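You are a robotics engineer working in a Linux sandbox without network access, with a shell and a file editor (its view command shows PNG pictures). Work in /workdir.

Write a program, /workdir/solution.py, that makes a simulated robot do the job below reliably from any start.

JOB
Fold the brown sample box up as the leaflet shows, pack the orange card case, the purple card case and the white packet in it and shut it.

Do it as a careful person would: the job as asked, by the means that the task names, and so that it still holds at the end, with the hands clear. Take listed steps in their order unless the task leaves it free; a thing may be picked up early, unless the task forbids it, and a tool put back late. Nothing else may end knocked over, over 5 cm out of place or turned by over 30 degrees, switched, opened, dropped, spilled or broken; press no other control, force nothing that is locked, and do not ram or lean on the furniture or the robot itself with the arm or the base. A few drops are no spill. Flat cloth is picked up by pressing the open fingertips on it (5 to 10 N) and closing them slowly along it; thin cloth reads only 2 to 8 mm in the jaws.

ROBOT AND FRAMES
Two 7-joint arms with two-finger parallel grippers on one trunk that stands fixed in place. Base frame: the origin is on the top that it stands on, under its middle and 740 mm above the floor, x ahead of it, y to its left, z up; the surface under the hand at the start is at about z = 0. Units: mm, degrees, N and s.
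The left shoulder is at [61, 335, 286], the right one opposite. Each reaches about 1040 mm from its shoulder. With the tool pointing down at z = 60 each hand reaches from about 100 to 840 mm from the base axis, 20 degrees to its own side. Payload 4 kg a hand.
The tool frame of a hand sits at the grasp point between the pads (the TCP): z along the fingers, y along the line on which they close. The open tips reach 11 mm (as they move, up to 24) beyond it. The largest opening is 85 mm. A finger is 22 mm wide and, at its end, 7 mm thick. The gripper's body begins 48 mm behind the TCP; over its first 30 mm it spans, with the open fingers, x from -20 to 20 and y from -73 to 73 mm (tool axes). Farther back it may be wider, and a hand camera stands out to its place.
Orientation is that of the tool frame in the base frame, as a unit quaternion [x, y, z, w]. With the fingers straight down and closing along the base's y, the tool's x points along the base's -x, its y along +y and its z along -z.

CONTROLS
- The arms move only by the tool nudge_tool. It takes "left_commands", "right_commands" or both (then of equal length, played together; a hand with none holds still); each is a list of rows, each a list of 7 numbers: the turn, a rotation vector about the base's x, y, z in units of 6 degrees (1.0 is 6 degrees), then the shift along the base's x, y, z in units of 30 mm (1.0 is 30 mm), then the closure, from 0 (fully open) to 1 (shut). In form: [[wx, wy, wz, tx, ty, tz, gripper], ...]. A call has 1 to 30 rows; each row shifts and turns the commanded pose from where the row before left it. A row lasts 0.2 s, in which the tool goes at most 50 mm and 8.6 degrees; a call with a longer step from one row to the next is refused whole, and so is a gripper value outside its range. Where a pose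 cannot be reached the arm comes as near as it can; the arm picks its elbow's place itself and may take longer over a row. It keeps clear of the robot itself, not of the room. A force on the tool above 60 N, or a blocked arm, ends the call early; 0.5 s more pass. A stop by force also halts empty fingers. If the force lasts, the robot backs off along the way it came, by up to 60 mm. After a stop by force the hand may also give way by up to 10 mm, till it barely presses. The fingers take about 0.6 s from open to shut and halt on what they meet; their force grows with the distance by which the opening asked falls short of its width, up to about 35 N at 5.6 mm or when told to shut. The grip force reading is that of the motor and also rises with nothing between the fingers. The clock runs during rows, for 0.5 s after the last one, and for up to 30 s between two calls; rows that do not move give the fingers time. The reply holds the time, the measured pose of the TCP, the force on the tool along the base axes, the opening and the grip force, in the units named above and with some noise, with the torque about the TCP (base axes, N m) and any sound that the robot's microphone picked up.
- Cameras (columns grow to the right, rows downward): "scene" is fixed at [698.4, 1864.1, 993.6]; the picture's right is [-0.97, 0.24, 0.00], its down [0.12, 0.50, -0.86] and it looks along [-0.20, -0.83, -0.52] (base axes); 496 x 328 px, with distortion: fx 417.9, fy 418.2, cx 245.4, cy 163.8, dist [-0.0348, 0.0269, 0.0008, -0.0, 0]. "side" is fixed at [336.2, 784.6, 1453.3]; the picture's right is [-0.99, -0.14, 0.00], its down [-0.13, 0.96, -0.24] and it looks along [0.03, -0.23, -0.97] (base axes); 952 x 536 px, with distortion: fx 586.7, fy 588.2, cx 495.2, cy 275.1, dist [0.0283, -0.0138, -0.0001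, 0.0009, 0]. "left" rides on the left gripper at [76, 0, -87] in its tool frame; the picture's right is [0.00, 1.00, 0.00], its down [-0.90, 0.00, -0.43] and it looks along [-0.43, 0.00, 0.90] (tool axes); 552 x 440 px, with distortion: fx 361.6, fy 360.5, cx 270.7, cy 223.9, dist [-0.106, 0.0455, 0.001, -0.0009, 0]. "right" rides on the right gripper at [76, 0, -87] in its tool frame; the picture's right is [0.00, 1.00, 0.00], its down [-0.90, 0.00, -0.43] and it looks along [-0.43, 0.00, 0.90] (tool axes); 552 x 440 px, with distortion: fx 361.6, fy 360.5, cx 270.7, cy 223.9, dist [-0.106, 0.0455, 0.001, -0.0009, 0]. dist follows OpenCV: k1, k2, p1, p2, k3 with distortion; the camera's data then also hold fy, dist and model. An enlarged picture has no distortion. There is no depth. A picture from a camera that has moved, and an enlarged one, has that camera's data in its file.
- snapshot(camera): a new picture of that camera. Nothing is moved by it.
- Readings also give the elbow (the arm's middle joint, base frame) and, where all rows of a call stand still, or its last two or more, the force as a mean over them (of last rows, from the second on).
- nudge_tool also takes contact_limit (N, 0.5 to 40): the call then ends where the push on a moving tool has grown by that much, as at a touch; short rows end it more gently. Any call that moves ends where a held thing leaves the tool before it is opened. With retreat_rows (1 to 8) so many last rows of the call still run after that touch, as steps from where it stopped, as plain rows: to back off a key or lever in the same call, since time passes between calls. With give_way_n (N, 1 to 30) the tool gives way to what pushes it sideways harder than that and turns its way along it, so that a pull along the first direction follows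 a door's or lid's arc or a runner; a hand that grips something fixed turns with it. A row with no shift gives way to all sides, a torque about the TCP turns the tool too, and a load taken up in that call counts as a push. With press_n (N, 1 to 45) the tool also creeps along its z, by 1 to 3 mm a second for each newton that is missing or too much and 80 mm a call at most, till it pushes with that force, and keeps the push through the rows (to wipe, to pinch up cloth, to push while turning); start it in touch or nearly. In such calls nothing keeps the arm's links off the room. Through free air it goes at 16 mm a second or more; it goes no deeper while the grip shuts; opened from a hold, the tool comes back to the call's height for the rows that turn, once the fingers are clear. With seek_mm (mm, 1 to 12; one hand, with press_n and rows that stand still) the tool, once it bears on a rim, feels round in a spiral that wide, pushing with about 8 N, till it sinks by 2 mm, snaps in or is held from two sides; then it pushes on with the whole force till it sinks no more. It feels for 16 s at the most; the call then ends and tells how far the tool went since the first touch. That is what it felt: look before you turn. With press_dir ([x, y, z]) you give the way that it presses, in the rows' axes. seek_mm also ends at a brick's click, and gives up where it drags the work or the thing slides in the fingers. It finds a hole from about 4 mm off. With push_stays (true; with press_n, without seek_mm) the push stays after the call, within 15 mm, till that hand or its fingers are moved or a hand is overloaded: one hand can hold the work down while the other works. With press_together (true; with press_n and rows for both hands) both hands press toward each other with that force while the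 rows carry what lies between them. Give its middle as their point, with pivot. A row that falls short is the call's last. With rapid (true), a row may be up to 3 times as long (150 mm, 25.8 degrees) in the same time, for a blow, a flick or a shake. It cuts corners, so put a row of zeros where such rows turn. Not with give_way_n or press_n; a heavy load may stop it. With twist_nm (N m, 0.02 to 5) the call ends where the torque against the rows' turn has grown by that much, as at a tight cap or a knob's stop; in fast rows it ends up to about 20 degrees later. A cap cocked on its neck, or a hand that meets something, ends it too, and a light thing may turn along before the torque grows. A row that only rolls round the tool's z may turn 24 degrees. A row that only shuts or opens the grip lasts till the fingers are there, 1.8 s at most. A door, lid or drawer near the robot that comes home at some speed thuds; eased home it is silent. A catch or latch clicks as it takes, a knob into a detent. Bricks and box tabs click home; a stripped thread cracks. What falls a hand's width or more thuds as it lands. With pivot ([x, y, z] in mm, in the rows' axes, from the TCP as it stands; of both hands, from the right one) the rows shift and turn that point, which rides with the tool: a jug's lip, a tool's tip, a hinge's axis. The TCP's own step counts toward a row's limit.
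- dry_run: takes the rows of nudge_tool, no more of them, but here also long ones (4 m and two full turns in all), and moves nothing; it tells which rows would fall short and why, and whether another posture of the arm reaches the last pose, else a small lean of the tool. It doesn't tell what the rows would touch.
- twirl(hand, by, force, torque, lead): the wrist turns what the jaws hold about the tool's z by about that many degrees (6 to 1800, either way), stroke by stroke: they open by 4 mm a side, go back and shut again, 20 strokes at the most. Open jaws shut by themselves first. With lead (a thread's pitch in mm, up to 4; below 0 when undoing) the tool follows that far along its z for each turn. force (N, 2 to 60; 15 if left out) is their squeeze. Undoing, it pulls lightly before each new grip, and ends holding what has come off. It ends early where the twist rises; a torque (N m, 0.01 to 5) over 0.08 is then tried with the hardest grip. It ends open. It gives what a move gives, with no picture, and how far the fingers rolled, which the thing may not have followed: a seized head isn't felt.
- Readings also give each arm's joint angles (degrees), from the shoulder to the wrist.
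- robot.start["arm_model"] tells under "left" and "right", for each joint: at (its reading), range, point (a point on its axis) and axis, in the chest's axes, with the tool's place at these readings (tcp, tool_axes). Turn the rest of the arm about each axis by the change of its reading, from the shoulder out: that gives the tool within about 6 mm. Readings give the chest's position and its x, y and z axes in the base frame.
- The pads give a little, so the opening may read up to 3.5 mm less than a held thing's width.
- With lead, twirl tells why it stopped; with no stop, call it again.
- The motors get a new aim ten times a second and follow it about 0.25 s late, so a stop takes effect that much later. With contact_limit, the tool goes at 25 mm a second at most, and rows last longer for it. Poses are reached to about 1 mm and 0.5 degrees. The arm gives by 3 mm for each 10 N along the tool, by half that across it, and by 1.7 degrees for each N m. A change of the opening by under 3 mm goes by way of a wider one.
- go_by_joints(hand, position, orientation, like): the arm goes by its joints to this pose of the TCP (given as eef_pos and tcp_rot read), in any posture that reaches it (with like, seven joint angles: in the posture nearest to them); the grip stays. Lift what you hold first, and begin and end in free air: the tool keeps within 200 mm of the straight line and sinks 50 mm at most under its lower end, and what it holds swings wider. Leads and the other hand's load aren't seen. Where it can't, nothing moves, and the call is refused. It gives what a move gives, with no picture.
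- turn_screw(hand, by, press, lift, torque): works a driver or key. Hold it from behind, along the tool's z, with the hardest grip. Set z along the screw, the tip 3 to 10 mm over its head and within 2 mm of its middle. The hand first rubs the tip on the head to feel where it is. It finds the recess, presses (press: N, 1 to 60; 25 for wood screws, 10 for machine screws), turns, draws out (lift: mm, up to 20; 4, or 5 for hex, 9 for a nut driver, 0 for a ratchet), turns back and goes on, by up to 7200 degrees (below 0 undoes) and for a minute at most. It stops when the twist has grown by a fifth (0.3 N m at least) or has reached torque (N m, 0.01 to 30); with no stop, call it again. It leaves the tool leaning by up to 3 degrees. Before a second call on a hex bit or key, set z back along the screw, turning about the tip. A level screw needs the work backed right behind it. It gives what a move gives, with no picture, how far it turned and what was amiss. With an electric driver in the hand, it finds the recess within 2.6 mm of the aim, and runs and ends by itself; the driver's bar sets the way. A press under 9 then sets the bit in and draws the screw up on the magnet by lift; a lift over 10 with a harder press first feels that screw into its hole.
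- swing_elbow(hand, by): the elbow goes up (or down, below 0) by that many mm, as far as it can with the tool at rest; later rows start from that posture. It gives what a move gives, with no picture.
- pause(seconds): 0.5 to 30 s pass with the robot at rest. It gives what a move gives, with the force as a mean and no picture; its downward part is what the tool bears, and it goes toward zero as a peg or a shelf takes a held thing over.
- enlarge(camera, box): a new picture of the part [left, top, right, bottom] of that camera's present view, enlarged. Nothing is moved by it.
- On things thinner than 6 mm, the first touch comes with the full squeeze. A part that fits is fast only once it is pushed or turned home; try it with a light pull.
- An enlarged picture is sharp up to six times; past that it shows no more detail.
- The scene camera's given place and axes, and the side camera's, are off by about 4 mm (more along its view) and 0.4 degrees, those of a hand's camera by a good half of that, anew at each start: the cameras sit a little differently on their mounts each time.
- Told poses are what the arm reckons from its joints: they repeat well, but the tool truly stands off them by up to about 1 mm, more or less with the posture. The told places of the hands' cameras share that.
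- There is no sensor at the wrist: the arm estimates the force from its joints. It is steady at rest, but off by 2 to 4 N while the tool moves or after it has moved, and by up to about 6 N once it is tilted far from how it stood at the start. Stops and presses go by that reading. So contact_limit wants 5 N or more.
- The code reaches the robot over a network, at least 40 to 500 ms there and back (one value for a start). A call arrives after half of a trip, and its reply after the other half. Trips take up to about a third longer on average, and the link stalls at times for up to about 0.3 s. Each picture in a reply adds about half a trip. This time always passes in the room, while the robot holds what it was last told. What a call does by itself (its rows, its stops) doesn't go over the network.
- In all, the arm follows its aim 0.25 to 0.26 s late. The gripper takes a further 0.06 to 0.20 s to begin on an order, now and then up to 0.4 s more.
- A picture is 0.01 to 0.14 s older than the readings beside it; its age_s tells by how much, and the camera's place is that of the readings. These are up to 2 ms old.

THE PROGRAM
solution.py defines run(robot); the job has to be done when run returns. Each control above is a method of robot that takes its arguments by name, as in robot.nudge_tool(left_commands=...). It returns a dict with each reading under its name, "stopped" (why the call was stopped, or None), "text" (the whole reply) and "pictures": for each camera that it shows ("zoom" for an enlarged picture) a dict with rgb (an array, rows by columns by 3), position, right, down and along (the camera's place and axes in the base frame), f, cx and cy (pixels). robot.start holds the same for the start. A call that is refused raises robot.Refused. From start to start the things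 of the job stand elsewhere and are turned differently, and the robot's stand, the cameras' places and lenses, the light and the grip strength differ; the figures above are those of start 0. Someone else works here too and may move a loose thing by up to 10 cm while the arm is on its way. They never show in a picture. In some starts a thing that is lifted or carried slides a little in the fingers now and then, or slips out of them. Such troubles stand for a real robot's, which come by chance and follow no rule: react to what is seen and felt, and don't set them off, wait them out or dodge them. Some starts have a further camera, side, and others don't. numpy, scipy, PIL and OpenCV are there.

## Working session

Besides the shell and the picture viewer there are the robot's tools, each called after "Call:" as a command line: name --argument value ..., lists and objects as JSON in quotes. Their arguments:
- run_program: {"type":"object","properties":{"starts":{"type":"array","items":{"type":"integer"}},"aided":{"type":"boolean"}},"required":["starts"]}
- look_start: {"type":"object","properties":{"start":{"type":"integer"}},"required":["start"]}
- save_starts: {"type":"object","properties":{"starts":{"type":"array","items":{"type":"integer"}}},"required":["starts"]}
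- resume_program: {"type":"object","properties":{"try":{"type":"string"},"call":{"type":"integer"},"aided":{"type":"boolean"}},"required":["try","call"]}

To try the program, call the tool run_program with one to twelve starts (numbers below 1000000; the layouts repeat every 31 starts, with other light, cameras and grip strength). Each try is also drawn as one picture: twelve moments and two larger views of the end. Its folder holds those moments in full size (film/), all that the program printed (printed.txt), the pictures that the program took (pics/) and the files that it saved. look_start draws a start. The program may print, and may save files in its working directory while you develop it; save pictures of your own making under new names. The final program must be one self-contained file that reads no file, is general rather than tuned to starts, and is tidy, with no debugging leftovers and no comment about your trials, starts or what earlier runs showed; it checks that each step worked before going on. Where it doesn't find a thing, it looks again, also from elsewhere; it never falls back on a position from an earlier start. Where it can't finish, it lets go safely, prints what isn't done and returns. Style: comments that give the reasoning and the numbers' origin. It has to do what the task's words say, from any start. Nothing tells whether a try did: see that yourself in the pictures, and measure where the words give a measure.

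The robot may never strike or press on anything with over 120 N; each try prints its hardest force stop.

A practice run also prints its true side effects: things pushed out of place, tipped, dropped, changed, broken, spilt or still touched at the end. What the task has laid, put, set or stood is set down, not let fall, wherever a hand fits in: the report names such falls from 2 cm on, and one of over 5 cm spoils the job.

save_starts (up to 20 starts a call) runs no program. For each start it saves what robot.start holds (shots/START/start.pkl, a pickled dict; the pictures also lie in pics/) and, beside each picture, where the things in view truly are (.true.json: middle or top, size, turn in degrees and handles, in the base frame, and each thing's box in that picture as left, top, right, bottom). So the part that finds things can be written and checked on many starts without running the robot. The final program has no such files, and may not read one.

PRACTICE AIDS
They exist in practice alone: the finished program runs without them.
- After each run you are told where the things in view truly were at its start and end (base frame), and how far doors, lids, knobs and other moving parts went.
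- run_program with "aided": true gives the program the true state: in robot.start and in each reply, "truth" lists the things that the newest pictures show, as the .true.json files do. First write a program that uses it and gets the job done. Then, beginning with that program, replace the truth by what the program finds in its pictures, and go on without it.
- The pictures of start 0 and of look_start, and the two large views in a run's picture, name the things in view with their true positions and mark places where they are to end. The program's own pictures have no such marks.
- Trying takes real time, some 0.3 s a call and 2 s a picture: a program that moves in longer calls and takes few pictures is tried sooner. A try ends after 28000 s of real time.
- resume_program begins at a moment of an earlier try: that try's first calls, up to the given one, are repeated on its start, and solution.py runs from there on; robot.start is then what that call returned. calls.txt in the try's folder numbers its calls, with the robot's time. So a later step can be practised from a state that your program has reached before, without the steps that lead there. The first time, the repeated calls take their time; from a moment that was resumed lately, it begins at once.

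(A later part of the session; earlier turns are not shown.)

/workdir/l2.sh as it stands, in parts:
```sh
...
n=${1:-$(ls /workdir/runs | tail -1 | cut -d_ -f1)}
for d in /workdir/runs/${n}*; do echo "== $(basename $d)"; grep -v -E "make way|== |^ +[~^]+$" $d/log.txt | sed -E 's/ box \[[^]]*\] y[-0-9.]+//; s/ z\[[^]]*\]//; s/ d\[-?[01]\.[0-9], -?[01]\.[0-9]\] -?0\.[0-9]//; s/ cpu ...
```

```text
truly, parts that move: brown sample box right side turns from 90 (shut) to 0 (open) degrees: 0 at the start, 0 to 148 on the way, 89.1 at the end; brown sample box right back ear turns from 90 (shut) to 0 (open) degrees: 0 at the start, -33.5 to 146.1 on the way, 89.3 at the end; brown sample box right front ear turns from 90 (shut) to 0 (open) degrees: -0 at the start, -33.4 to 140.1 on the way, 89.6 at the end; brown sample box right lid wing turns from 90 (shut) to 0 (open) degrees: 0 at the start, 0 to 87.9 on the way, 87.7 at the end; brown sample box back wall turns from 90 (shut) to 0 (open) degrees: -0 at the start, -0.6 to 90.5 on the way, 87.1 at the end; brown sample box left lid wing turns from 90 (shut) to 0 (open) degrees: 0 at the start, 0 to 88.3 on the way, 88.2 at the end; brown sample box front wall turns from 90 (shut) to 0 (open) degrees: -0 at the start, -0.7 to 90.6 on the way, 89.4 at the end; brown sample box lid turns from 90 (shut) to 0 (open) degrees: -0 at the start, -0.3 to 92.8 on the way, 92.8 at the end

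start 103: the program ran to its end; ended at 682 s after 409 calls; force stops 0; side effects: none; picture: runs/092_start103/film.png
truly, at the start (base frame, mm): brown sample box middle [234.0, -35.0, 2.0], turned 150.0 degrees; orange card case middle [290.0, -375.0, 9.0], turned -168.0 degrees; brown sample box inside top [233.0, -36.0, 3.0], turned 150.0 degrees; purple card case middle [430.0, -339.0, 9.0], turned -47.0 degrees; white packet middle [271.0, -569.0, 10.0], turned -104.0 degrees; brown sample box left front ear middle [407.0, -22.0, 2.0], turned to -0.0 degrees (shut 90.0, open 0.0); brown sample box left side middle [359.0, -106.0, 2.0], turned to 0.0 degrees (shut 90.0, open 0.0); brown sample box left back ear middle [313.0, -187.0, 2.0], turned to 0.0 degrees (shut 90.0, open 0.0); brown sample box front wall middle [280.0, 47.0, 2.0], turned to -0.0 degrees (shut 90.0, open 0.0); brown sample box wall top middle [293.0, 70.0, 2.0], turned to -0.0 degrees (shut 90.0, open 0.0); brown sample box inner wall middle [306.0, 92.0, 2.0], turned to -0.0 degrees (shut 90.0, open 0.0); brown sample box left lid wing middle [258.0, -263.0, 2.0], turned to 0.0 degrees (shut 90.0, open 0.0)
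truly, at the end (base frame, mm): brown sample box middle [475.0, -252.0, 2.0], turned 50.0 degrees; orange card case middle [431.0, -297.0, 12.0], turned -131.0 degrees; brown sample box inside top [474.0, -251.0, 3.0], turned 50.0 degrees; purple card case middle [514.0, -202.0, 12.0], turned -131.0 degrees; white packet middle [471.0, -248.0, 13.0], turned 49.0 degrees; brown sample box wall top middle [527.0, -296.0, 47.0], turned to 86.9 degrees (shut 90.0, open 0.0); brown sample box lid flap middle [521.0, -291.0, 28.0], turned to 85.1 degrees (shut 90.0, open 0.0); brown sample box inner wall middle [525.0, -294.0, 25.0], turned to 93.6 degrees (shut 90.0, open 0.0); brown sample box lid middle [470.0, -247.0, 46.0], turned to 92.9 degrees (shut 90.0, open 0.0); brown sample box front wall middle [530.0, -298.0, 24.0], turned to 89.4 degrees (shut 90.0, open 0.0); brown sample box back wall middle [420.0, -204.0, 24.0], turned to 87.1 degrees (shut 90.0, open 0.0); brown sample box right front ear middle [588.0, -225.0, 24.0], turned to 89.6 degrees (shut 90.0, open 0.0); brown sample box left front ear middle [467.0, -367.0, 24.0], turned to 89.6 degrees (shut 90.0, open 0.0); brown sample box right back ear middle [485.0, -134.0, 24.0], turned to 89.3 degrees (shut 90.0, open 0.0); brown sample box left back ear middle [360.0, -281.0, 24.0], turned to 89.4 degrees (shut 90.0, open 0.0); brown sample box right lid wing middle [548.0, -159.0, 29.0], turned to 87.5 degrees (shut 90.0, open 0.0)
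truly, parts that move: brown sample box left front ear turns from 90 (shut) to 0 (open) degrees: -0 at the start, -33.7 to 141.8 on the way, 89.6 at the end; brown sample box left side turns from 90 (shut) to 0 (open) degrees: 0 at the start, 0 to 147 on the way, 88.9 at the end; brown sample box left back ear turns from 90 (shut) to 0 (open) degrees: 0 at the start, -33.7 to 136 on the way, 89.4 at the end; brown sample box front wall turns from 90 (shut) to 0 (open) degrees: -0 at the start, -0 to 90.6 on the way, 89.4 at the end; brown sample box wall top turns from 90 (shut) to 0 (open) degrees: -0 at the start, -0 to 88.4 on the way, 86.9 at the end; brown sample box inner wall turns from 90 (shut) to 0 (open) degrees: -0 at the start, -0 to 103.6 on the way, 93.6 at the end; brown sample box left lid wing turns from 90 (shut) to 0 (open) degrees: 0 at the start, 0 to 88.1 on the way, 88 at the end; brown sample box right side turns from 90 (shut) to 0 (open) degrees: 0 at the start, 0 to 146.7 on the way, 89.4 at the end

start 104: the program ran to its end; ended at 1103 s after 756 calls; force stops 2, the hardest at 64 N; side effects: none; picture: runs/092_start104/film.png
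truly, at the start (base frame, mm): brown sample box middle [267.0, -4.0, 2.0], turned 113.0 degrees; orange card case middle [442.0, -215.0, 9.0], turned -1.0 degrees; brown sample box inside top [266.0, -5.0, 3.0], turned 113.0 degrees; purple card case middle [354.0, -495.0, 9.0], turned -41.0 degrees; white packet middle [277.0, -357.0, 10.0], turned -49.0 degrees; brown sample box left front ear middle [413.0, -98.0, 2.0], turned to -0.0 degrees (shut 90.0, open 0.0); brown sample box inner wall middle [401.0, 53.0, 2.0], turned to -0.0 degrees (shut 90.0, open 0.0); brown sample box wall top middle [378.0, 43.0, 2.0], turned to -0.0 degrees (shut 90.0, open 0.0); brown sample box front wall middle [354.0, 33.0, 2.0], turned to -0.0 degrees (shut 90.0, open 0.0); brown sample box left side middle [324.0, -136.0, 2.0], turned to 0.0 degrees (shut 90.0, open 0.0); brown sample box left back ear middle [238.0, -173.0, 2.0], turned to 0.0 degrees (shut 90.0, open 0.0); brown sample box right front ear middle [299.0, 167.0, 2.0], turned to -0.0 degrees (shut 90.0, open 0.0)
truly, at the end (base frame, mm): brown sample box middle [526.0, -279.0, 2.0], turned 49.0 degrees; orange card case middle [577.0, -240.0, 12.0], turned 49.0 degrees; brown sample box inside top [525.0, -277.0, 3.0], turned 49.0 degrees; purple card case middle [496.0, -333.0, 12.0], turned -131.0 degrees; white packet middle [520.0, -273.0, 13.0], turned -132.0 degrees; brown sample box lid flap middle [451.0, -213.0, 152.0], turned to 52.8 degrees (shut 90.0, open 0.0); brown sample box lid middle [439.0, -203.0, 74.0], turned to 83.0 degrees (shut 90.0, open 0.0); brown sample box wall top middle [578.0, -323.0, 47.0], turned to 81.6 degrees (shut 90.0, open 0.0); brown sample box right lid wing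 middle [528.0, -127.0, 77.0], turned to 94.5 degrees (shut 90.0, open 0.0); brown sample box left lid wing middle [376.0, -301.0, 77.0], turned to 94.5 degrees (shut 90.0, open 0.0); brown sample box inner wall middle [575.0, -321.0, 26.0], turned to 97.4 degrees (shut 90.0, open 0.0); brown sample box front wall middle [580.0, -326.0, 24.0], turned to 89.4 degrees (shut 90.0, open 0.0); brown sample box left front ear middle [517.0, -394.0, 25.0], turned to 89.6 degrees (shut 90.0, open 0.0); brown sample box right front ear middle [639.0, -253.0, 25.0], turned to 89.6 degrees (shut 90.0, open 0.0); brown sample box back wall middle [455.0, -217.0, 5.0], turned to 7.8 degrees (shut 90.0, open 0.0); brown sample box left side middle [446.0, -371.0, 24.0], turned to 88.7 degrees (shut 90.0, open 0.0)
truly, parts that move: brown sample box left front ear turns from 90 (shut) to 0 (open) degrees: -0 at the start, -26.8 to 90.9 on the way, 89.6 at the end; brown sample box inner wall turns from 90 (shut) to 0 (open) degrees: -0 at the start, -0 to 103.8 on the way, 97.4 at the end; brown sample box wall top turns from 90 (shut) to 0 (open) degrees: -0 at the start, -0 to 87.7 on the way, 81.6 at the end; brown sample box front wall turns from 90 (shut) to 0 (open) degrees: -0 at the start, -0.3 to 90.6 on the way, 89.4 at the end; brown sample box left side turns from 90 (shut) to 0 (open) degrees: 0 at the start, 0 to 146.6 on the way, 88.7 at the end; brown sample box left back ear turns from 90 (shut) to 0 (open) degrees: 0 at the start, -26.9 to 126.1 on the way, 79.1 at the end; brown sample box right front ear turns from 90 (shut) to 0 (open) degrees: -0 at the start, -27.1 to 112.4 on the way, 89.6 at the end; brown sample box back wall turns from 90 (shut) to 0 (open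) degrees: -0 at the start, -1.1 to 29.3 on the way, 7.8 at the end

start 106: the program ran to its end; ended at 698 s after 403 calls; force stops 0; side effects: none; picture: runs/092_start106/film.png
truly, at the start (base frame, mm): brown sample box middle [274.0, -120.0, 2.0], turned 156.0 degrees; orange card case middle [515.0, -406.0, 9.0], turned 158.0 degrees; brown sample box inside top [273.0, -121.0, 3.0], turned 156.0 degrees; purple card case middle [398.0, -512.0, 9.0], turned 135.0 degrees; white packet middle [194.0, -367.0, 13.0], turned -66.0 degrees; brown sample box wall top middle [323.0, -10.0, 2.0], turned to -0.0 degrees (shut 90.0, open 0.0); brown sample box inner wall middle [334.0, 13.0, 2.0], turned to -0.0 degrees (shut 90.0, open 0.0); brown sample box front wall middle [313.0, -34.0, 2.0], turned to -0.0 degrees (shut 90.0, open 0.0); brown sample box left front ear middle [445.0, -91.0, 2.0], turned to 0.0 degrees (shut 90.0, open 0.0); brown sample box left side middle [405.0, -179.0, 2.0], turned to 0.0 degrees (shut 90.0, open 0.0); brown sample box right front ear middle [183.0, 28.0, 2.0], turned to -0.0 degrees (shut 90.0, open 0.0); brown sample box back wall middle [235.0, -206.0, 2.0], turned to -0.0 degrees (shut 90.0, open 0.0); brown sample box right side middle [143.0, -60.0, 2.0], turned to 0.0 degrees (shut 90.0, open 0.0); brown sample box left back ear middle [366.0, -264.0, 2.0], turned to 0.0 degrees (shut 90.0, open 0.0); brown sample box right back ear middle [104.0, -146.0, 2.0], turned to 0.0 degrees (shut 90.0, open 0.0); brown sample box left lid wing middle [319.0, -345.0, 2.0], turned to 0.0 degrees (shut 90.0, open 0.0)
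truly, at the end (base frame, mm): brown sample box middle [354.0, -150.0, 2.0], turned 77.0 degrees; orange card case middle [337.0, -211.0, 12.0], turned 77.0 degrees; brown sample box inside top [352.0, -150.0, 3.0], turned 77.0 degrees; purple card case middle [366.0, -89.0, 12.0], turned 77.0 degrees; white packet middle [348.0, -149.0, 13.0], turned 76.0 degrees; brown sample box wall top middle [421.0, -166.0, 47.0], turned to 89.0 degrees (shut 90.0, open 0.0); brown sample box lid flap middle [413.0, -164.0, 28.0], turned to 85.1 degrees (shut 90.0, open 0.0); brown sample box inner wall middle [417.0, -165.0, 25.0], turned to 91.5 degrees (shut 90.0, open 0.0); brown sample box front wall middle [424.0, -166.0, 24.0], turned to 89.4 degrees (shut 90.0, open 0.0); brown sample box lid middle [347.0, -149.0, 46.0], turned to 92.9 degrees (shut 90.0, open 0.0); brown sample box back wall middle [283.0, -134.0, 24.0], turned to 87.1 degrees (shut 90.0, open 0.0); brown sample box left front ear middle [400.0, -257.0, 24.0], turned to 89.6 degrees (shut 90.0, open 0.0); brown sample box right back ear middle [309.0, -41.0, 24.0], turned to 89.4 degrees (shut 90.0, open 0.0); brown sample box left back ear middle [266.0, -229.0, 24.0], turned to 89.3 degrees (shut 90.0, open 0.0); brown sample box right lid wing middle [376.0, -35.0, 29.0], turned to 87.6 degrees (shut 90.0, open 0.0); brown sample box left lid wing middle [323.0, -264.0, 29.0], turned to 87.5 degrees (shut 90.0, open 0.0)
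truly, parts that move: brown sample box wall top turns from 90 (shut) to 0 (open) degrees: -0 at the start, -0 to 89 on the way, 89 at the end; brown sample box inner wall turns from 90 (shut) to 0 (open) degrees: -0 at the start, -0 to 106.4 on the way, 91.5 at the end; brown sample box front wall turns from 90 (shut) to 0 (open) degrees: -0 at the start, -0 to 90.6 on the way, 89.4 at the end; brown sample box left front ear turns from 90 (shut) to 0 (open) degrees: 0 at the start, -28.1 to 115.4 on the way, 89.6 at the end; brown sample box left side turns from 90 (shut) to 0 (open) degrees: 0 at the start, 0 to 146.6 on the way, 89.5 at the end; brown sample box right front ear turns from 90 (shut) to 0 (open) degrees: -0 at the start, -32.2 to 136.2 on the way, 89.6 at the end; brown sample box back wall turns from 90 (shut) to 0 (open) degrees: -0 at the start, -0.5 to 90.5 on the way, 87.1 at the end; brown sample box right side turns from 90 (shut) to 0 (open) degrees: 0 at the start, 0 to 147.1 on the way, 89.7 at the end

start 110: the program ran to its end; ended at 1433 s after 701 calls; force stops 1, the hardest at 60 N; side effects: none; picture: runs/092_start110/film.png
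truly, at the start (base frame, mm): brown sample box middle [257.0, 13.0, 2.0], turned 168.0 degrees; orange card case middle [498.0, -321.0, 9.0], turned -63.0 degrees; brown sample box inside top [256.0, 12.0, 3.0], turned 168.0 degrees; purple card case middle [379.0, -474.0, 9.0], turned 141.0 degrees; white packet middle [294.0, -393.0, 10.0], turned -14.0 degrees; brown sample box left side middle [397.0, -17.0, 2.0], turned to 0.0 degrees (shut 90.0, open 0.0); brown sample box left front ear middle [418.0, 77.0, 2.0], turned to -0.0 degrees (shut 90.0, open 0.0); brown sample box left back ear middle [377.0, -109.0, 2.0], turned to 0.0 degrees (shut 90.0, open 0.0); brown sample box front wall middle [277.0, 106.0, 2.0], turned to -0.0 degrees (shut 90.0, open 0.0); brown sample box back wall middle [236.0, -79.0, 2.0], turned to -0.0 degrees (shut 90.0, open 0.0); brown sample box wall top middle [282.0, 131.0, 2.0], turned to -0.0 degrees (shut 90.0, open 0.0); brown sample box inner wall middle [288.0, 156.0, 2.0], turned to -0.0 degrees (shut 90.0, open 0.0); brown sample box left lid wing middle [348.0, -197.0, 2.0], turned to 0.0 degrees (shut 90.0, open 0.0); brown sample box lid middle [217.0, -166.0, 2.0], turned to -0.0 degrees (shut 90.0, open 0.0); brown sample box right side middle [116.0, 44.0, 2.0], turned to 0.0 degrees (shut 90.0, open 0.0); brown sample box right front ear middle [137.0, 139.0, 2.0], turned to -0.0 degrees (shut 90.0, open 0.0)
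truly, at the end (base frame, mm): brown sample box middle [420.0, 17.0, 2.0], turned -176.0 degrees; orange card case middle [479.0, 34.0, 12.0], turned 4.0 degrees; brown sample box inside top [420.0, 15.0, 3.0], turned -176.0 degrees; purple card case middle [358.0, 26.0, 12.0], turned -176.0 degrees; white packet middle [421.0, 8.0, 13.0], turned 4.0 degrees; brown sample box lid flap middle [425.0, -64.0, 155.0], turned to 52.7 degrees (shut 90.0, open 0.0); brown sample box lid middle [427.0, -89.0, 80.0], turned to 82.1 degrees (shut 90.0, open 0.0); brown sample box wall top middle [416.0, 86.0, 47.0], turned to 87.1 degrees (shut 90.0, open 0.0); brown sample box right lid wing middle [311.0, -79.0, 80.0], turned to 97.0 degrees (shut 90.0, open 0.0); brown sample box left lid wing middle [540.0, -64.0, 80.0], turned to 97.3 degrees (shut 90.0, open 0.0); brown sample box front wall middle [415.0, 89.0, 24.0], turned to 89.3 degrees (shut 90.0, open 0.0); brown sample box inner wall middle [416.0, 82.0, 25.0], turned to 92.0 degrees (shut 90.0, open 0.0); brown sample box right front ear middle [323.0, 79.0, 24.0], turned to 89.6 degrees (shut 90.0, open 0.0); brown sample box left front ear middle [509.0, 91.0, 24.0], turned to 89.6 degrees (shut 90.0, open 0.0); brown sample box back wall middle [426.0, -76.0, 8.0], turned to 15.6 degrees (shut 90.0, open 0.0); brown sample box right back ear middle [328.0, -60.0, 24.0], turned to 83.6 degrees (shut 90.0, open 0.0)
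truly, parts that move: brown sample box left side turns from 90 (shut) to 0 (open) degrees: 0 at the start, 0 to 147 on the way, 89.4 at the end; brown sample box left front ear turns from 90 (shut) to 0 (open) degrees: -0 at the start, -33.4 to 133.9 on the way, 89.6 at the end; brown sample box left back ear turns from 90 (shut) to 0 (open) degrees: 0 at the start, -33.4 to 139.2 on the way, 80.2 at the end; brown sample box front wall turns from 90 (shut) to 0 (open) degrees: -0 at the start, -0 to 90.6 on the way, 89.3 at the end; brown sample box back wall turns from 90 (shut) to 0 (open) degrees: -0 at the start, -0.6 to 41.8 on the way, 15.6 at the end; brown sample box wall top turns from 90 (shut) to 0 (open) degrees: -0 at the start, -0 to 87.4 on the way, 87.1 at the end; brown sample box inner wall turns from 90 (shut) to 0 (open) degrees: -0 at the start, -0 to 106.9 on the way, 92 at the end; brown sample box left lid wing turns from 90 (shut) to 0 (open) degrees: 0 at the start, 0 to 166.3 on the way, 97.3 at the end

start 111: the program ran to its end; ended at 635 s after 433 calls; force stops 0; side effects: none; picture: runs/092_start111/film.png
truly, at the start (base frame, mm): brown sample box middle [217.0, 60.0, 2.0], turned 116.0 degrees; orange card case middle [450.0, -105.0, 9.0], turned 96.0 degrees; brown sample box inside top [215.0, 59.0, 3.0], turned 116.0 degrees; purple card case middle [418.0, -383.0, 9.0], turned -59.0 degrees; white packet middle [357.0, -275.0, 10.0], turned 17.0 degrees; brown sample box inner wall middle [348.0, 123.0, 2.0], turned to -0.0 degrees (shut 90.0, open 0.0); brown sample box left front ear middle [367.0, -28.0, 2.0], turned to -0.0 degrees (shut 90.0, open 0.0); brown sample box wall top middle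 [325.0, 112.0, 2.0], turned to -0.0 degrees (shut 90.0, open 0.0); brown sample box front wall middle [302.0, 101.0, 2.0], turned to -0.0 degrees (shut 90.0, open 0.0); brown sample box left side middle [280.0, -70.0, 2.0], turned to 0.0 degrees (shut 90.0, open 0.0); brown sample box right front ear middle [242.0, 232.0, 2.0], turned to -0.0 degrees (shut 90.0, open 0.0)
truly, at the end (base frame, mm): brown sample box middle [508.0, -248.0, 2.0], turned 35.0 degrees; orange card case middle [454.0, -281.0, 12.0], turned -145.0 degrees; brown sample box inside top [507.0, -246.0, 3.0], turned 35.0 degrees; purple card case middle [558.0, -210.0, 12.0], turned -146.0 degrees; white packet middle [505.0, -244.0, 13.0], turned 35.0 degrees; brown sample box wall top middle [547.0, -304.0, 47.0], turned to 87.6 degrees (shut 90.0, open 0.0); brown sample box lid flap middle [542.0, -297.0, 27.0], turned to 84.8 degrees (shut 90.0, open 0.0); brown sample box inner wall middle [545.0, -301.0, 25.0], turned to 93.0 degrees (shut 90.0, open 0.0); brown sample box front wall middle [549.0, -306.0, 24.0], turned to 89.4 degrees (shut 90.0, open 0.0); brown sample box lid middle [503.0, -242.0, 46.0], turned to 93.3 degrees (shut 90.0, open 0.0); brown sample box back wall middle [466.0, -188.0, 24.0], turned to 87.2 degrees (shut 90.0, open 0.0); brown sample box right front ear middle [623.0, -250.0, 24.0], turned to 89.6 degrees (shut 90.0, open 0.0); brown sample box left front ear middle [470.0, -357.0, 24.0], turned to 89.6 degrees (shut 90.0, open 0.0); brown sample box left back ear middle [389.0, -247.0, 24.0], turned to 89.5 degrees (shut 90.0, open 0.0); brown sample box right back ear middle [547.0, -136.0, 24.0], turned to 89.5 degrees (shut 90.0, open 0.0); brown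 sample box right lid wing middle [602.0, -177.0, 29.0], turned to 87.6 degrees (shut 90.0, open 0.0)
truly, parts that move: brown sample box inner wall turns from 90 (shut) to 0 (open) degrees: -0 at the start, -0 to 104 on the way, 93 at the end; brown sample box left front ear turns from 90 (shut) to 0 (open) degrees: -0 at the start, -27 to 108.3 on the way, 89.6 at the end; brown sample box wall top turns from 90 (shut) to 0 (open) degrees: -0 at the start, -0 to 87.6 on the way, 87.6 at the end; brown sample box front wall turns from 90 (shut) to 0 (open) degrees: -0 at the start, -0.8 to 90.6 on the way, 89.4 at the end; brown sample box left side turns from 90 (shut) to 0 (open) degrees: 0 at the start, 0 to 146.9 on the way, 88.7 at the end; brown sample box right front ear turns from 90 (shut) to 0 (open) degrees: -0 at the start, -24 to 90.8 on the way, 89.6 at the end; brown sample box back wall turns from 90 (shut) to 0 (open) degrees: -0 at the start, -0.5 to 90.5 on the way, 87.2 at the end; brown sample box right side turns from 90 (shut) to 0 (open) degrees: 0 at the start, 0 to 145.6 on the way, 89.2 at the end

start 113: the program ran to its end; ended at 676 s after 396 calls; force stops 0; side effects: none; picture: runs/092_start113/film.png
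truly, at the start (base frame, mm): brown sample box middle [293.0, 392.0, 2.0], turned -141.0 degrees; orange card case middle [445.0, 657.0, 9.0], turned -14.0 degrees; brown sample box inside top [294.0, 390.0, 3.0], turned -141.0 degrees; purple card case middle [672.0, 292.0, 9.0], turned -179.0 degrees; white packet middle [621.0, 541.0, 10.0], turned -128.0 degrees; leaflet middle [495.0, -3.0, 133.0], turned -136.0 degrees; brown sample box right lid wing middle [305.0, 163.0, 2.0], turned to 0.0 degrees (shut 90.0, open 0.0); brown sample box lid flap middle [461.0, 183.0, 2.0], turned to 0.0 degrees (shut 90.0, open 0.0); brown sample box left side middle [405.0, 482.0, 2.0], turned to 0.0 degrees (shut 90.0, open 0.0); brown sample box lid middle [408.0, 249.0, 2.0], turned to -0.0 degrees (shut 90.0, open 0.0); brown sample box left front ear middle [344.0, 557.0, 2.0], turned to -0.0 degrees (shut 90.0, open 0.0); brown sample box left back ear middle [464.0, 409.0, 2.0], turned to 0.0 degrees (shut 90.0, open 0.0); brown sample box right back ear middle [240.0, 228.0, 2.0], turned to 0.0 degrees (shut 90.0, open 0.0); brown sample box back wall middle [352.0, 318.0, 2.0], turned to -0.0 degrees (shut 90.0, open 0.0); brown sample box left lid wing middle [514.0, 331.0, 2.0], turned to 0.0 degrees (shut 90.0, open 0.0); brown sample box front wall middle [234.0, 465.0, 2.0], turned to -0.0 degrees (shut 90.0, open 0.0)
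truly, at the end (base frame, mm): brown sample box middle [413.0, 253.0, 2.0], turned 42.0 degrees; orange card case middle [480.0, 752.0, 9.0], turned -13.0 degrees; brown sample box inside top [412.0, 254.0, 3.0], turned 42.0 degrees; purple card case middle [672.0, 292.0, 9.0], turned -179.0 degrees; white packet middle [690.0, 611.0, 10.0], turned -123.0 degrees; brown sample box inner wall middle [473.0, 186.0, 48.0], turned to 61.9 degrees (shut 90.0, open 0.0); brown sample box wall top middle [485.0, 173.0, 33.0], turned to 46.4 degrees (shut 90.0, open 0.0); brown sample box front wall middle [473.0, 186.0, 15.0], turned to 38.1 degrees (shut 90.0, open 0.0); brown sample box lid middle [292.0, 390.0, 2.0], turned to 0.3 degrees (shut 90.0, open 0.0); brown sample box back wall middle [351.0, 324.0, 2.0], turned to -0.4 degrees (shut 90.0, open 0.0); brown sample box left front ear middle [390.0, 135.0, 27.0], turned to 80.7 degrees (shut 90.0, open 0.0); brown sample box right front ear middle [533.0, 263.0, 27.0], turned to 82.2 degrees (shut 90.0, open 0.0); brown sample box right back ear middle [457.0, 412.0, 22.0], turned to -32.4 degrees (shut 90.0, open 0.0); brown sample box lid flap middle [236.0, 453.0, 2.0], turned to 0.2 degrees (shut 90.0, open 0.0); brown sample box left side middle [321.0, 171.0, 24.0], turned to 83.1 degrees (shut 90.0, open 0.0); brown sample box right side middle [506.0, 336.0, 24.0], turned to 82.9 degrees (shut 90.0, open 0.0)
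truly, parts that move: brown sample box right lid wing turns from 90 (shut) to 0 (open) degrees: 0 at the start, 0 to 0.5 on the way, 0.5 at the end; brown sample box lid flap turns from 90 (shut) to 0 (open) degrees: 0 at the start, 0 to 0.2 on the way, 0.2 at the end; brown sample box left side turns from 90 (shut) to 0 (open) degrees: 0 at the start, 0 to 147.9 on the way, 83.1 at the end; brown sample box lid turns from 90 (shut) to 0 (open) degrees: -0 at the start, -0.1 to 0.7 on the way, 0.3 at the end; brown sample box left front ear turns from 90 (shut) to 0 (open) degrees: -0 at the start, -33.5 to 142.8 on the way, 80.7 at the end; brown sample box left back ear turns from 90 (shut) to 0 (open) degrees: 0 at the start, -33.8 to 0.1 on the way, -33.5 at the end; brown sample box right back ear turns from 90 (shut) to 0 (open) degrees: 0 at the start, -33 to 0.2 on the way, -32.4 at the end; brown sample box back wall turns from 90 (shut) to 0 (open) degrees: -0 at the start, -0.9 to 0.2 on the way, -0.4 at the end

start 114: the program ran to its end; ended at 900 s after 480 calls; force stops 0; side effects: none; picture: runs/092_start114/film.png
truly, at the start (base frame, mm): brown sample box middle [147.0, 141.0, 2.0], turned 150.0 degrees; orange card case middle [334.0, -47.0, 9.0], turned -166.0 degrees; brown sample box inside top [146.0, 140.0, 3.0], turned 150.0 degrees; purple card case middle [338.0, -204.0, 9.0], turned 141.0 degrees; white packet middle [202.0, -377.0, 10.0], turned 51.0 degrees; brown sample box left front ear middle [320.0, 153.0, 2.0], turned to -0.0 degrees (shut 90.0, open 0.0); brown sample box left side middle [271.0, 69.0, 2.0], turned to 0.0 degrees (shut 90.0, open 0.0); brown sample box inner wall middle [219.0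, 267.0, 2.0], turned to -0.0 degrees (shut 90.0, open 0.0); brown sample box wall top middle [207.0, 245.0, 2.0], turned to -0.0 degrees (shut 90.0, open 0.0); brown sample box front wall middle [194.0, 223.0, 2.0], turned to -0.0 degrees (shut 90.0, open 0.0); brown sample box left back ear middle [224.0, -12.0, 2.0], turned to 0.0 degrees (shut 90.0, open 0.0); brown sample box back wall middle [99.0, 59.0, 2.0], turned to -0.0 degrees (shut 90.0, open 0.0); brown sample box left lid wing middle [170.0, -87.0, 2.0], turned to 0.0 degrees (shut 90.0, open 0.0)
truly, at the end (base frame, mm): brown sample box middle [225.0, -21.0, 2.0], turned -132.0 degrees; orange card case middle [269.0, 25.0, 12.0], turned -132.0 degrees; brown sample box inside top [227.0, -22.0, 3.0], turned -132.0 degrees; purple card case middle [184.0, -69.0, 12.0], turned -132.0 degrees; white packet middle [231.0, -29.0, 13.0], turned -132.0 degrees; brown sample box wall top middle [175.0, 25.0, 47.0], turned to 86.8 degrees (shut 90.0, open 0.0); brown sample box lid flap middle [181.0, 20.0, 28.0], turned to 85.5 degrees (shut 90.0, open 0.0); brown sample box inner wall middle [177.0, 23.0, 25.0], turned to 93.4 degrees (shut 90.0, open 0.0); brown sample box front wall middle [172.0, 27.0, 24.0], turned to 89.4 degrees (shut 90.0, open 0.0); brown sample box lid middle [231.0, -26.0, 47.0], turned to 92.8 degrees (shut 90.0, open 0.0); brown sample box back wall middle [279.0, -70.0, 24.0], turned to 87.1 degrees (shut 90.0, open 0.0); brown sample box right front ear middle [112.0, -44.0, 24.0], turned to 89.6 degrees (shut 90.0, open 0.0); brown sample box left front ear middle [237.0, 94.0, 24.0], turned to 89.6 degrees (shut 90.0, open 0.0); brown sample box right back ear middle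 [211.0, -138.0, 24.0], turned to 89.3 degrees (shut 90.0, open 0.0); brown sample box left back ear middle [341.0, 4.0, 24.0], turned to 89.3 degrees (shut 90.0, open 0.0); brown sample box right lid wing middle [149.0, -111.0, 30.0], turned to 87.6 degrees (shut 90.0, open 0.0)
truly, parts that move: brown sample box left front ear turns from 90 (shut) to 0 (open) degrees: -0 at the start, -36.6 to 133.3 on the way, 89.6 at the end; brown sample box left side turns from 90 (shut) to 0 (open) degrees: 0 at the start, 0 to 149.7 on the way, 89.5 at the end; brown sample box inner wall turns from 90 (shut) to 0 (open) degrees: -0 at the start, -1.2 to 107.1 on the way, 93.4 at the end; brown sample box wall top turns from 90 (shut) to 0 (open) degrees: -0 at the start, -0.4 to 86.8 on the way, 86.8 at the end; brown sample box front wall turns from 90 (shut) to 0 (open) degrees: -0 at the start, -0.2 to 90.5 on the way, 89.4 at the end; brown sample box left back ear turns from 90 (shut) to 0 (open) degrees: 0 at the start, -36.5 to 148.7 on the way, 89.3 at the end; brown sample box back wall turns from 90 (shut) to 0 (open) degrees: -0 at the start, -0.5 to 90.6 on the way, 87.1 at the end; brown sample box left lid wing turns from 90 (shut) to 0 (open) degrees: 0 at the start, 0 to 88.6 on the way, 87.7 at the end

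start 116: the program ran to its end; ended at 706 s after 418 calls; force stops 0; side effects: none; picture: runs/092_start116/film.png
truly, at the start (base frame, mm): brown sample box middle [251.0, -15.0, 2.0], turned 117.0 degrees; orange card case middle [395.0, -396.0, 9.0], turned -160.0 degrees; brown sample box inside top [249.0, -15.0, 3.0], turned 117.0 degrees; purple card case middle [296.0, -271.0, 9.0], turned -81.0 degrees; white packet middle [190.0, -434.0, 10.0], turned -133.0 degrees; brown sample box wall top middle [357.0, 41.0, 2.0], turned to -0.0 degrees (shut 90.0, open 0.0); brown sample box front wall middle [334.0, 29.0, 2.0], turned to -0.0 degrees (shut 90.0, open 0.0); brown sample box inner wall middle [380.0, 53.0, 2.0], turned to -0.0 degrees (shut 90.0, open 0.0); brown sample box left front ear middle [403.0, -98.0, 2.0], turned to -0.0 degrees (shut 90.0, open 0.0); brown sample box left side middle [317.0, -142.0, 2.0], turned to 0.0 degrees (shut 90.0, open 0.0); brown sample box right front ear middle [270.0, 158.0, 2.0], turned to -0.0 degrees (shut 90.0, open 0.0); brown sample box back wall middle [167.0, -58.0, 2.0], turned to -0.0 degrees (shut 90.0, open 0.0); brown sample box right side middle [184.0, 113.0, 2.0], turned to 0.0 degrees (shut 90.0, open 0.0); brown sample box left back ear middle [234.0, -185.0, 2.0], turned to 0.0 degrees (shut 90.0, open 0.0)
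truly, at the end (base frame, mm): brown sample box middle [356.0, -150.0, 2.0], turned 77.0 degrees; orange card case middle [339.0, -211.0, 12.0], turned -103.0 degrees; brown sample box inside top [354.0, -150.0, 3.0], turned 77.0 degrees; purple card case middle [368.0, -89.0, 12.0], turned -103.0 degrees; white packet middle [350.0, -149.0, 13.0], turned -103.0 degrees; brown sample box wall top middle [422.0, -165.0, 47.0], turned to 86.3 degrees (shut 90.0, open 0.0); brown sample box lid flap middle [415.0, -164.0, 28.0], turned to 85.2 degrees (shut 90.0, open 0.0); brown sample box inner wall middle [419.0, -165.0, 25.0], turned to 94.3 degrees (shut 90.0, open 0.0); brown sample box lid middle [349.0, -149.0, 47.0], turned to 92.8 degrees (shut 90.0, open 0.0); brown sample box front wall middle [426.0, -166.0, 24.0], turned to 89.4 degrees (shut 90.0, open 0.0); brown sample box back wall middle [285.0, -134.0, 24.0], turned to 87.1 degrees (shut 90.0, open 0.0); brown sample box left front ear middle [402.0, -256.0, 24.0], turned to 89.6 degrees (shut 90.0, open 0.0); brown sample box right front ear middle [443.0, -75.0, 24.0], turned to 89.6 degrees (shut 90.0, open 0.0); brown sample box left back ear middle [268.0, -229.0, 24.0], turned to 89.3 degrees (shut 90.0, open 0.0); brown sample box right back ear middle [310.0, -41.0, 24.0], turned to 89.4 degrees (shut 90.0, open 0.0); brown sample box left lid wing middle [326.0, -264.0, 30.0], turned to 88.0 degrees (shut 90.0, open 0.0)
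truly, parts that move: brown sample box wall top turns from 90 (shut) to 0 (open) degrees: -0 at the start, -0 to 86.3 on the way, 86.3 at the end; brown sample box front wall turns from 90 (shut) to 0 (open) degrees: -0 at the start, -0 to 90.6 on the way, 89.4 at the end; brown sample box inner wall turns from 90 (shut) to 0 (open) degrees: -0 at the start, -0 to 107.6 on the way, 94.3 at the end; brown sample box left front ear turns from 90 (shut) to 0 (open) degrees: -0 at the start, -25.8 to 108.1 on the way, 89.6 at the end; brown sample box left side turns from 90 (shut) to 0 (open) degrees: 0 at the start, 0 to 146.3 on the way, 89.1 at the end; brown sample box right front ear turns from 90 (shut) to 0 (open) degrees: -0 at the start, -32.9 to 141.7 on the way, 89.6 at the end; brown sample box back wall turns from 90 (shut) to 0 (open) degrees: -0 at the start, -1.1 to 90.5 on the way, 87.1 at the end; brown sample box right side turns from 90 (shut) to 0 (open) degrees: 0 at the start, 0 to 147.7 on the way, 89.6 at the end

start 117: the program ran to its end; ended at 694 s after 505 calls; force stops 0; side effects: none; picture: runs/092_start117/film.png
truly, at the start (base frame, mm): brown sample box middle [283.0, 50.0, 2.0], turned 157.0 degrees; orange card case middle [385.0, -416.0, 9.0], turned -66.0 degrees; brown sample box inside top [282.0, 49.0, 3.0], turned 157.0 degrees; purple card case middle [445.0, -213.0, 9.0], turned 43.0 degrees; white packet middle [183.0, -417.0, 10.0], turned -108.0 degrees; brown sample box left side middle [416.0, -6.0, 2.0], turned to 0.0 degrees (shut 90.0, open 0.0); brown sample box left back ear middle [379.0, -92.0, 2.0], turned to 0.0 degrees (shut 90.0, open 0.0); brown sample box back wall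 middle [246.0, -37.0, 2.0], turned to -0.0 degrees (shut 90.0, open 0.0); brown sample box left front ear middle [453.0, 84.0, 2.0], turned to -0.0 degrees (shut 90.0, open 0.0); brown sample box left lid wing middle [334.0, -173.0, 2.0], turned to 0.0 degrees (shut 90.0, open 0.0); brown sample box front wall middle [319.0, 137.0, 2.0], turned to -0.0 degrees (shut 90.0, open 0.0); brown sample box lid middle [212.0, -119.0, 2.0], turned to -0.0 degrees (shut 90.0, open 0.0); brown sample box wall top middle [329.0, 161.0, 2.0], turned to -0.0 degrees (shut 90.0, open 0.0); brown sample box inner wall middle [339.0, 184.0, 2.0], turned to -0.0 degrees (shut 90.0, open 0.0); brown sample box right side middle [150.0, 106.0, 2.0], turned to 0.0 degrees (shut 90.0, open 0.0); brown sample box lid flap middle [179.0, -197.0, 2.0], turned to 0.0 degrees (shut 90.0, open 0.0)
truly, at the end (base frame, mm): brown sample box middle [511.0, -249.0, 2.0], turned 38.0 degrees; orange card case middle [459.0, -286.0, 12.0], turned -142.0 degrees; brown sample box inside top [510.0, -248.0, 3.0], turned 38.0 degrees; purple card case middle [560.0, -209.0, 12.0], turned 38.0 degrees; white packet middle [508.0, -245.0, 13.0], turned -142.0 degrees; brown sample box wall top middle [553.0, -304.0, 47.0], turned to 89.3 degrees (shut 90.0, open 0.0); brown sample box lid flap middle [548.0, -297.0, 28.0], turned to 85.1 degrees (shut 90.0, open 0.0); brown sample box inner wall middle [551.0, -301.0, 25.0], turned to 91.2 degrees (shut 90.0, open 0.0); brown sample box front wall middle [555.0, -306.0, 24.0], turned to 89.4 degrees (shut 90.0, open 0.0); brown sample box lid middle [507.0, -244.0, 46.0], turned to 93.0 degrees (shut 90.0, open 0.0); brown sample box back wall middle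 [467.0, -192.0, 24.0], turned to 87.1 degrees (shut 90.0, open 0.0); brown sample box right front ear middle [627.0, -247.0, 24.0], turned to 89.6 degrees (shut 90.0, open 0.0); brown sample box left front ear middle [479.0, -360.0, 24.0], turned to 89.6 degrees (shut 90.0, open 0.0); brown sample box left back ear middle [393.0, -254.0, 24.0], turned to 89.3 degrees (shut 90.0, open 0.0); brown sample box right back ear middle [546.0, -136.0, 24.0], turned to 89.3 degrees (shut 90.0, open 0.0); brown sample box right lid wing middle [602.0, -174.0, 29.0], turned to 87.6 degrees (shut 90.0, open 0.0)
truly, parts that move: brown sample box left side turns from 90 (shut) to 0 (open) degrees: 0 at the start, 0 to 147.8 on the way, 89.4 at the end; brown sample box left back ear turns from 90 (shut) to 0 (open) degrees: 0 at the start, -34.2 to 147.8 on the way, 89.3 at the end; brown sample box back wall turns from 90 (shut) to 0 (open) degrees: -0 at the start, -1 to 90.5 on the way, 87.1 at the end; brown sample box left front ear turns from 90 (shut) to 0 (open) degrees: -0 at the start, -34.2 to 133.3 on the way, 89.6 at the end; brown sample box left lid wing turns from 90 (shut) to 0 (open) degrees: 0 at the start, 0 to 87.5 on the way, 87.5 at the end; brown sample box front wall turns from 90 (shut) to 0 (open) degrees: -0 at the start, -0 to 90.6 on the way, 89.4 at the end; brown sample box lid turns from 90 (shut) to 0 (open) degrees: -0 at the start, -0 to 93 on the way, 93 at the end; brown sample box wall top turns from 90 (shut) to 0 (open) degrees: -0 at the start, -0 to 89.3 on the way, 89.3 at the end
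```

```bash
cd /workdir; for s in 104 110; do echo "=== $s"; grep -v -E "make way" runs/092_start$s/log.txt | sed -E 's/ box \[[^]]*\] y[-0-9.]+//; s/ cpu [0-2]$//; s/ t=[0-9]+//' | awk '/step 6/{p=1} p' | grep -v -E '^\[[0-9]+\] look d\[-?0\.[0-9], -?0\.[0-9]\] -?0\.[0-9] *( f\[[^]]*\])?$' | cut -c1-170 | head -60; done
```

```text
=== 104
[204] == step 6
[211] look d[0.2, 2.1] -0.0 
[216]    plan left back ear 24 worker left cam -135 hold [0, -25, 6] z[0.17, 0.17, -0.97]
[222] look d[0.2, -0.1] 0.1 LBE=78 f[-2, 0, 26]
[222] == step 7
[234]    plan right back ear 32 worker right cam 0 hold [0, 160, 5] z[0.24, -0.0, -0.97]
[240] look d[-0.2, -0.1] -0.0 RBE=79 f[-1, 0, 27]
[240] == step 8
[253]    plan back wall 28 worker right cam -90 hold [-45, 102, 9] z[0.33, -0.33, -0.88]
[259] == step 8
[265]    plan back wall 36 worker right cam -90 hold [-45, 102, 9] z[0.33, -0.33, -0.88]
[271] look d[0.7, -0.1] 0.3 LID=3 f[0, 4, 29]
[271] == step 8
[277]    plan back wall 36 worker right cam -90 hold [-45, 102, 9] z[0.33, -0.33, -0.88]
[283] look d[0.3, -0.2] 0.2 BW=3 ERR[-0.8, 1.4] 0.0 f[0, 3, 29]
[283] == step 9
[296] look d[-0.1, -0.1] -0.0 LID=-1 f[5, -1, 31]
[296]    plan left lid wing 24 worker left cam -95 hold [-15, 170, 10] z[0.0, 0.64, -0.77]
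[302] look d[0.1, 0.0] -0.0 LW=87 f[5, 0, 32]
[302] == step 10
[308]    plan right lid wing 33 worker left cam -85 hold [-20, 170, 10] z[0.0, 0.64, -0.77]
[314] look d[0.0, 0.0] 0.1 RW=87 f[-8, 0, 32]
[314] == step 11
[329]    plan lid flap 27 worker right cam 5 hold [-15, 132, 7] z[-0.64, 0.0, -0.77]
[335] look d[-0.1, -0.2] -0.0 FL=51 f[3, -9, 36]
[335] -- slide to [457, -212] y63 by left at [122, 0, 16]
[350] look d[1.1, -0.1] -0.2 
[359] -- carry orange card case by right s35 from [551, -474, 0] to [484, -154, 3] y63 z[0.0, 0.0, -1.0]
   carried d[0.8, -0.6] -0.3 err 1.6 0.6 z0.3 tilt0
[381] -- carry purple card case by right s27 from [355, -493, 0] to [427, -266, 3] y63 z[0.0, 0.26, -0.97]
   carried d[-0.3, 1.4] 0.4 err 0.4 -0.8 z-0.3 tilt0
[404] -- carry white packet by left s30 from [277, -357, 0] to [452, -208, 3] y63 z[-0.26, 0.0, -0.97]
   carried d[2.3, -0.4] -0.1 err 0.8 0.6 z-1.3 tilt0
[418] == step 12
[429]    plan lid 14 worker left cam -135 hold [0, -72, 48] z[0.0, 0.67, -0.74]
[446] look d[-0.2, 2.8] 0.0 BW=-2 LID=32 LBE=89 cpu 5
[451] look d[0.0, -0.1] -0.0  !LBE89/78 cpu 4
[451] == step 12
[457] look d[-0.2, 0.2] 0.1 LBE=76
[462]    plan lid 25 worker left cam -135 hold [0, -72, 48] z[0.0, 0.67, -0.74]
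   TEXT 464 stopped in row 27 (left hand): the force on the tool passed its limit at 64 N (the readings are from after the stop); the commanded pose is now the measured o
[464]    BACK OFF left stopped in row 27 (left hand): the force on the tool passed its limit at 64 N (the readings are from after the stop); the commanded pose is now the
[470] look d[0.7, 12.0] 0.2 LID=57 LBE=89 cpu 6
[481] look d[-0.1, 0.0] -0.0 LBE=78 cpu 5
[481] == step 12
[495] look d[0.1, 0.6] 0.1 LID=42
[506]    plan lid 34 worker left cam -135 hold [0, -72, 48] z[0.0, 0.67, -0.74]
   TEXT 508 stopped in row 20 (left hand): the force on the tool passed its limit at 63 N (the readings are from after the stop); the commanded pose is now the measured o
[508]    BACK OFF left stopped in row 20 (left hand): the force on the tool passed its limit at 63 N (the readings are from after the stop); the commanded pose is now the
[514] look d[0.1, 0.1] -0.0 LID=60 cpu 6
[523] look d[-0.2, -0.3] -0.0  cpu 5
[523] == step 12
[540]    plan lid 34 worker left cam -135 hold [0, -72, 48] z[0.0, 0.67, -0.74]
[556] look d[2.3, -43.2] -2.2 BW=8 LID=79 FL=85 LBE=89 !FL85/53 cpu 6
[561] look d[0.1, 0.2] 0.0 FL=66 LBE=78 LW=93 RW=92 !FL66/53 cpu 4
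Starting afresh, since the lid would not stay shut.
[564]    RETIRE left
[565]    RETIRE right
[567]    RETIRE left
[568]    RETIRE right
=== 110
[162] == step 6
[169] look d[-0.1, 1.2] -0.0 
[174]    plan left back ear 34 worker right cam 180 hold [35, -25, 3] z[0.0, 0.0, -1.0]
[180] look d[0.3, 0.0] -0.0 LBE=78 f[1, 1, 31]
[180] == step 7
[192]    plan right back ear 31 worker left cam 90 hold [-60, 160, 5] z[-0.0, -0.24, -0.97]
[198] look d[-0.1, 0.1] 0.0 RBE=81 f[1, 1, 30]
[198] == step 8
[213]    plan back wall 20 worker right cam -90 hold [45, 102, 7] z[0.0, 0.64, -0.77]
[219] look d[2.1, 1.4] -1.0 BW=3 f[6, 2, 32]
[219] == step 8
[226]    plan back wall 29 worker right cam -90 hold [45, 102, 7] z[0.0, 0.64, -0.77]
[232] look d[3.6, 1.8] -1.1  f[2, 1, 31]
[232] == step 8
[244]    plan back wall 29 worker right cam -90 hold [45, 102, 7] z[0.0, 0.64, -0.77]
[250] look d[2.4, 2.4] -1.4  f[3, 5, 33]
[250] == step 9
[264]    plan left lid wing 35 worker right cam -172 hold [55, 170, 3] z[0.0, 0.0, -1.0]
[270] look d[-0.0, 0.1] -0.1 LW=88 f[9, 1, 32]
[270] == step 10
[285]    plan right lid wing 16 worker left cam 85 hold [15, 220, 9] z[-0.0, -0.47, -0.88]
[291] look d[0.1, -0.1] -0.0 RW=88 ERR[1.1, 0.1] 0.6 f[-8, 3, 31]
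[291] == step 11
[291] -- slide to [420, -25] y-177 by left at [-122, 0, 16]
[316]    plan lid flap 12 worker right cam 175 hold [-15, 132, 3] z[0.0, 0.0, -1.0]
[322] look d[-0.1, 0.4] -0.0 FL=53 f[1, -10, 41]
[331] -- carry orange card case by right s35 from [515, -440, 0] to [484, -24, 3] y-177 z[0.0, 0.0, -1.0]
   carried d[-0.4, -0.2] 0.4 err 0.7 -0.6 z-0.1 tilt0
[352] -- carry purple card case by right s30 from [379, -472, 0] to [357, -30, 3] y-177 z[0.0, 0.26, -0.97]
[358] look d[0.2, 1.0] 0.1 
   carried d[0.2, 1.6] 0.1 err 0.7 -0.3 z-0.0 tilt0
[372] -- carry white packet by right s27 from [294, -393, 0] to [420, -31, 3] y-177 z[0.26, -0.0, -0.97]
   TEXT 374 stopped in row 10 (right hand): the held thing left the tool; the commanded pose is now the measured one
[380] look d[-0.3, -0.1] -0.0  !whi131/-6
[386] look d[-0.0, 0.4] 0.0  whi>[328, -367]
[394] -- carry white packet by right s30 from [328, -367, 0] to [421, -31, 3] y-177 z[0.26, -0.0, -0.97]
   carried d[0.0, 0.0] 0.0 UNSEEN err 1.0 -0.1 z-0.5 tilt0
[407] == step 12
[414] look d[-0.2, 0.3] 0.0 BW=6
[419]    plan lid 26 worker right cam 136 hold [0, -72, 48] z[0.0, 0.67, -0.74]
[436] look d[0.5, 2.0] 0.1 LID=41 FL=47 cpu 6
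[443] look d[-0.5, 0.1] -0.0 FL=114 !FL114/53 cpu 6
[443] == step 12
[449] look d[-0.0, 0.4] -0.0 LID=38 !FL114/53
[454] look d[0.1, 0.5] 0.0 BW=8 !FL114/53 f[2, -9, 29]
[454]    plan lid 27 worker right cam 135 hold [0, -72, 48] z[0.0, 0.67, -0.74]
   TEXT 456 stopped in row 13 (right hand): the force on the tool passed its limit at 60 N (the readings are from after the stop); the commanded pose is now the measured 
[456]    BACK OFF right stopped in row 13 (right hand): the force on the tool passed its limit at 60 N (the readings are from after the stop); the commanded pose is now t
[462] look d[-0.2, -0.1] -0.1 BW=13 LID=82 FL=59 cpu 7
[471] look d[-0.0, 0.2] 0.1 BW=7 LID=53 FL=52 cpu 5
[471] == step 12
[483]    plan lid 25 worker right cam 136 hold [0, -72, 48] z[0.0, 0.67, -0.74]
[499] look d[0.7, 17.7] -1.1 BW=76 LID=108 FL=48 LBE=89 RBE=89 ERR[-0.5, -37.9] 0.4 !BW76/15 !LID108/80 cpu 5
[508] look d[-0.3, -9.1] 0.1 BW=16 LID=79 FL=56 LBE=78 LW=93 RBE=82 RW=93 cpu 7
[508] == step 12
[519]    plan lid 26 worker right cam -136 hold [0, -72, 48] z[0.0, 0.67, -0.74]
[535] look d[0.4, -12.2] 0.2 LID=82 FL=83 LBE=89 RBE=89 !FL83/53 cpu 6
[544] look d[-0.3, 0.5] -0.1 FL=55 LBE=78 LW=96 RBE=82 RW=96 cpu 6
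Starting afresh, since the lid would not stay shut.
[546]    RETIRE left
```

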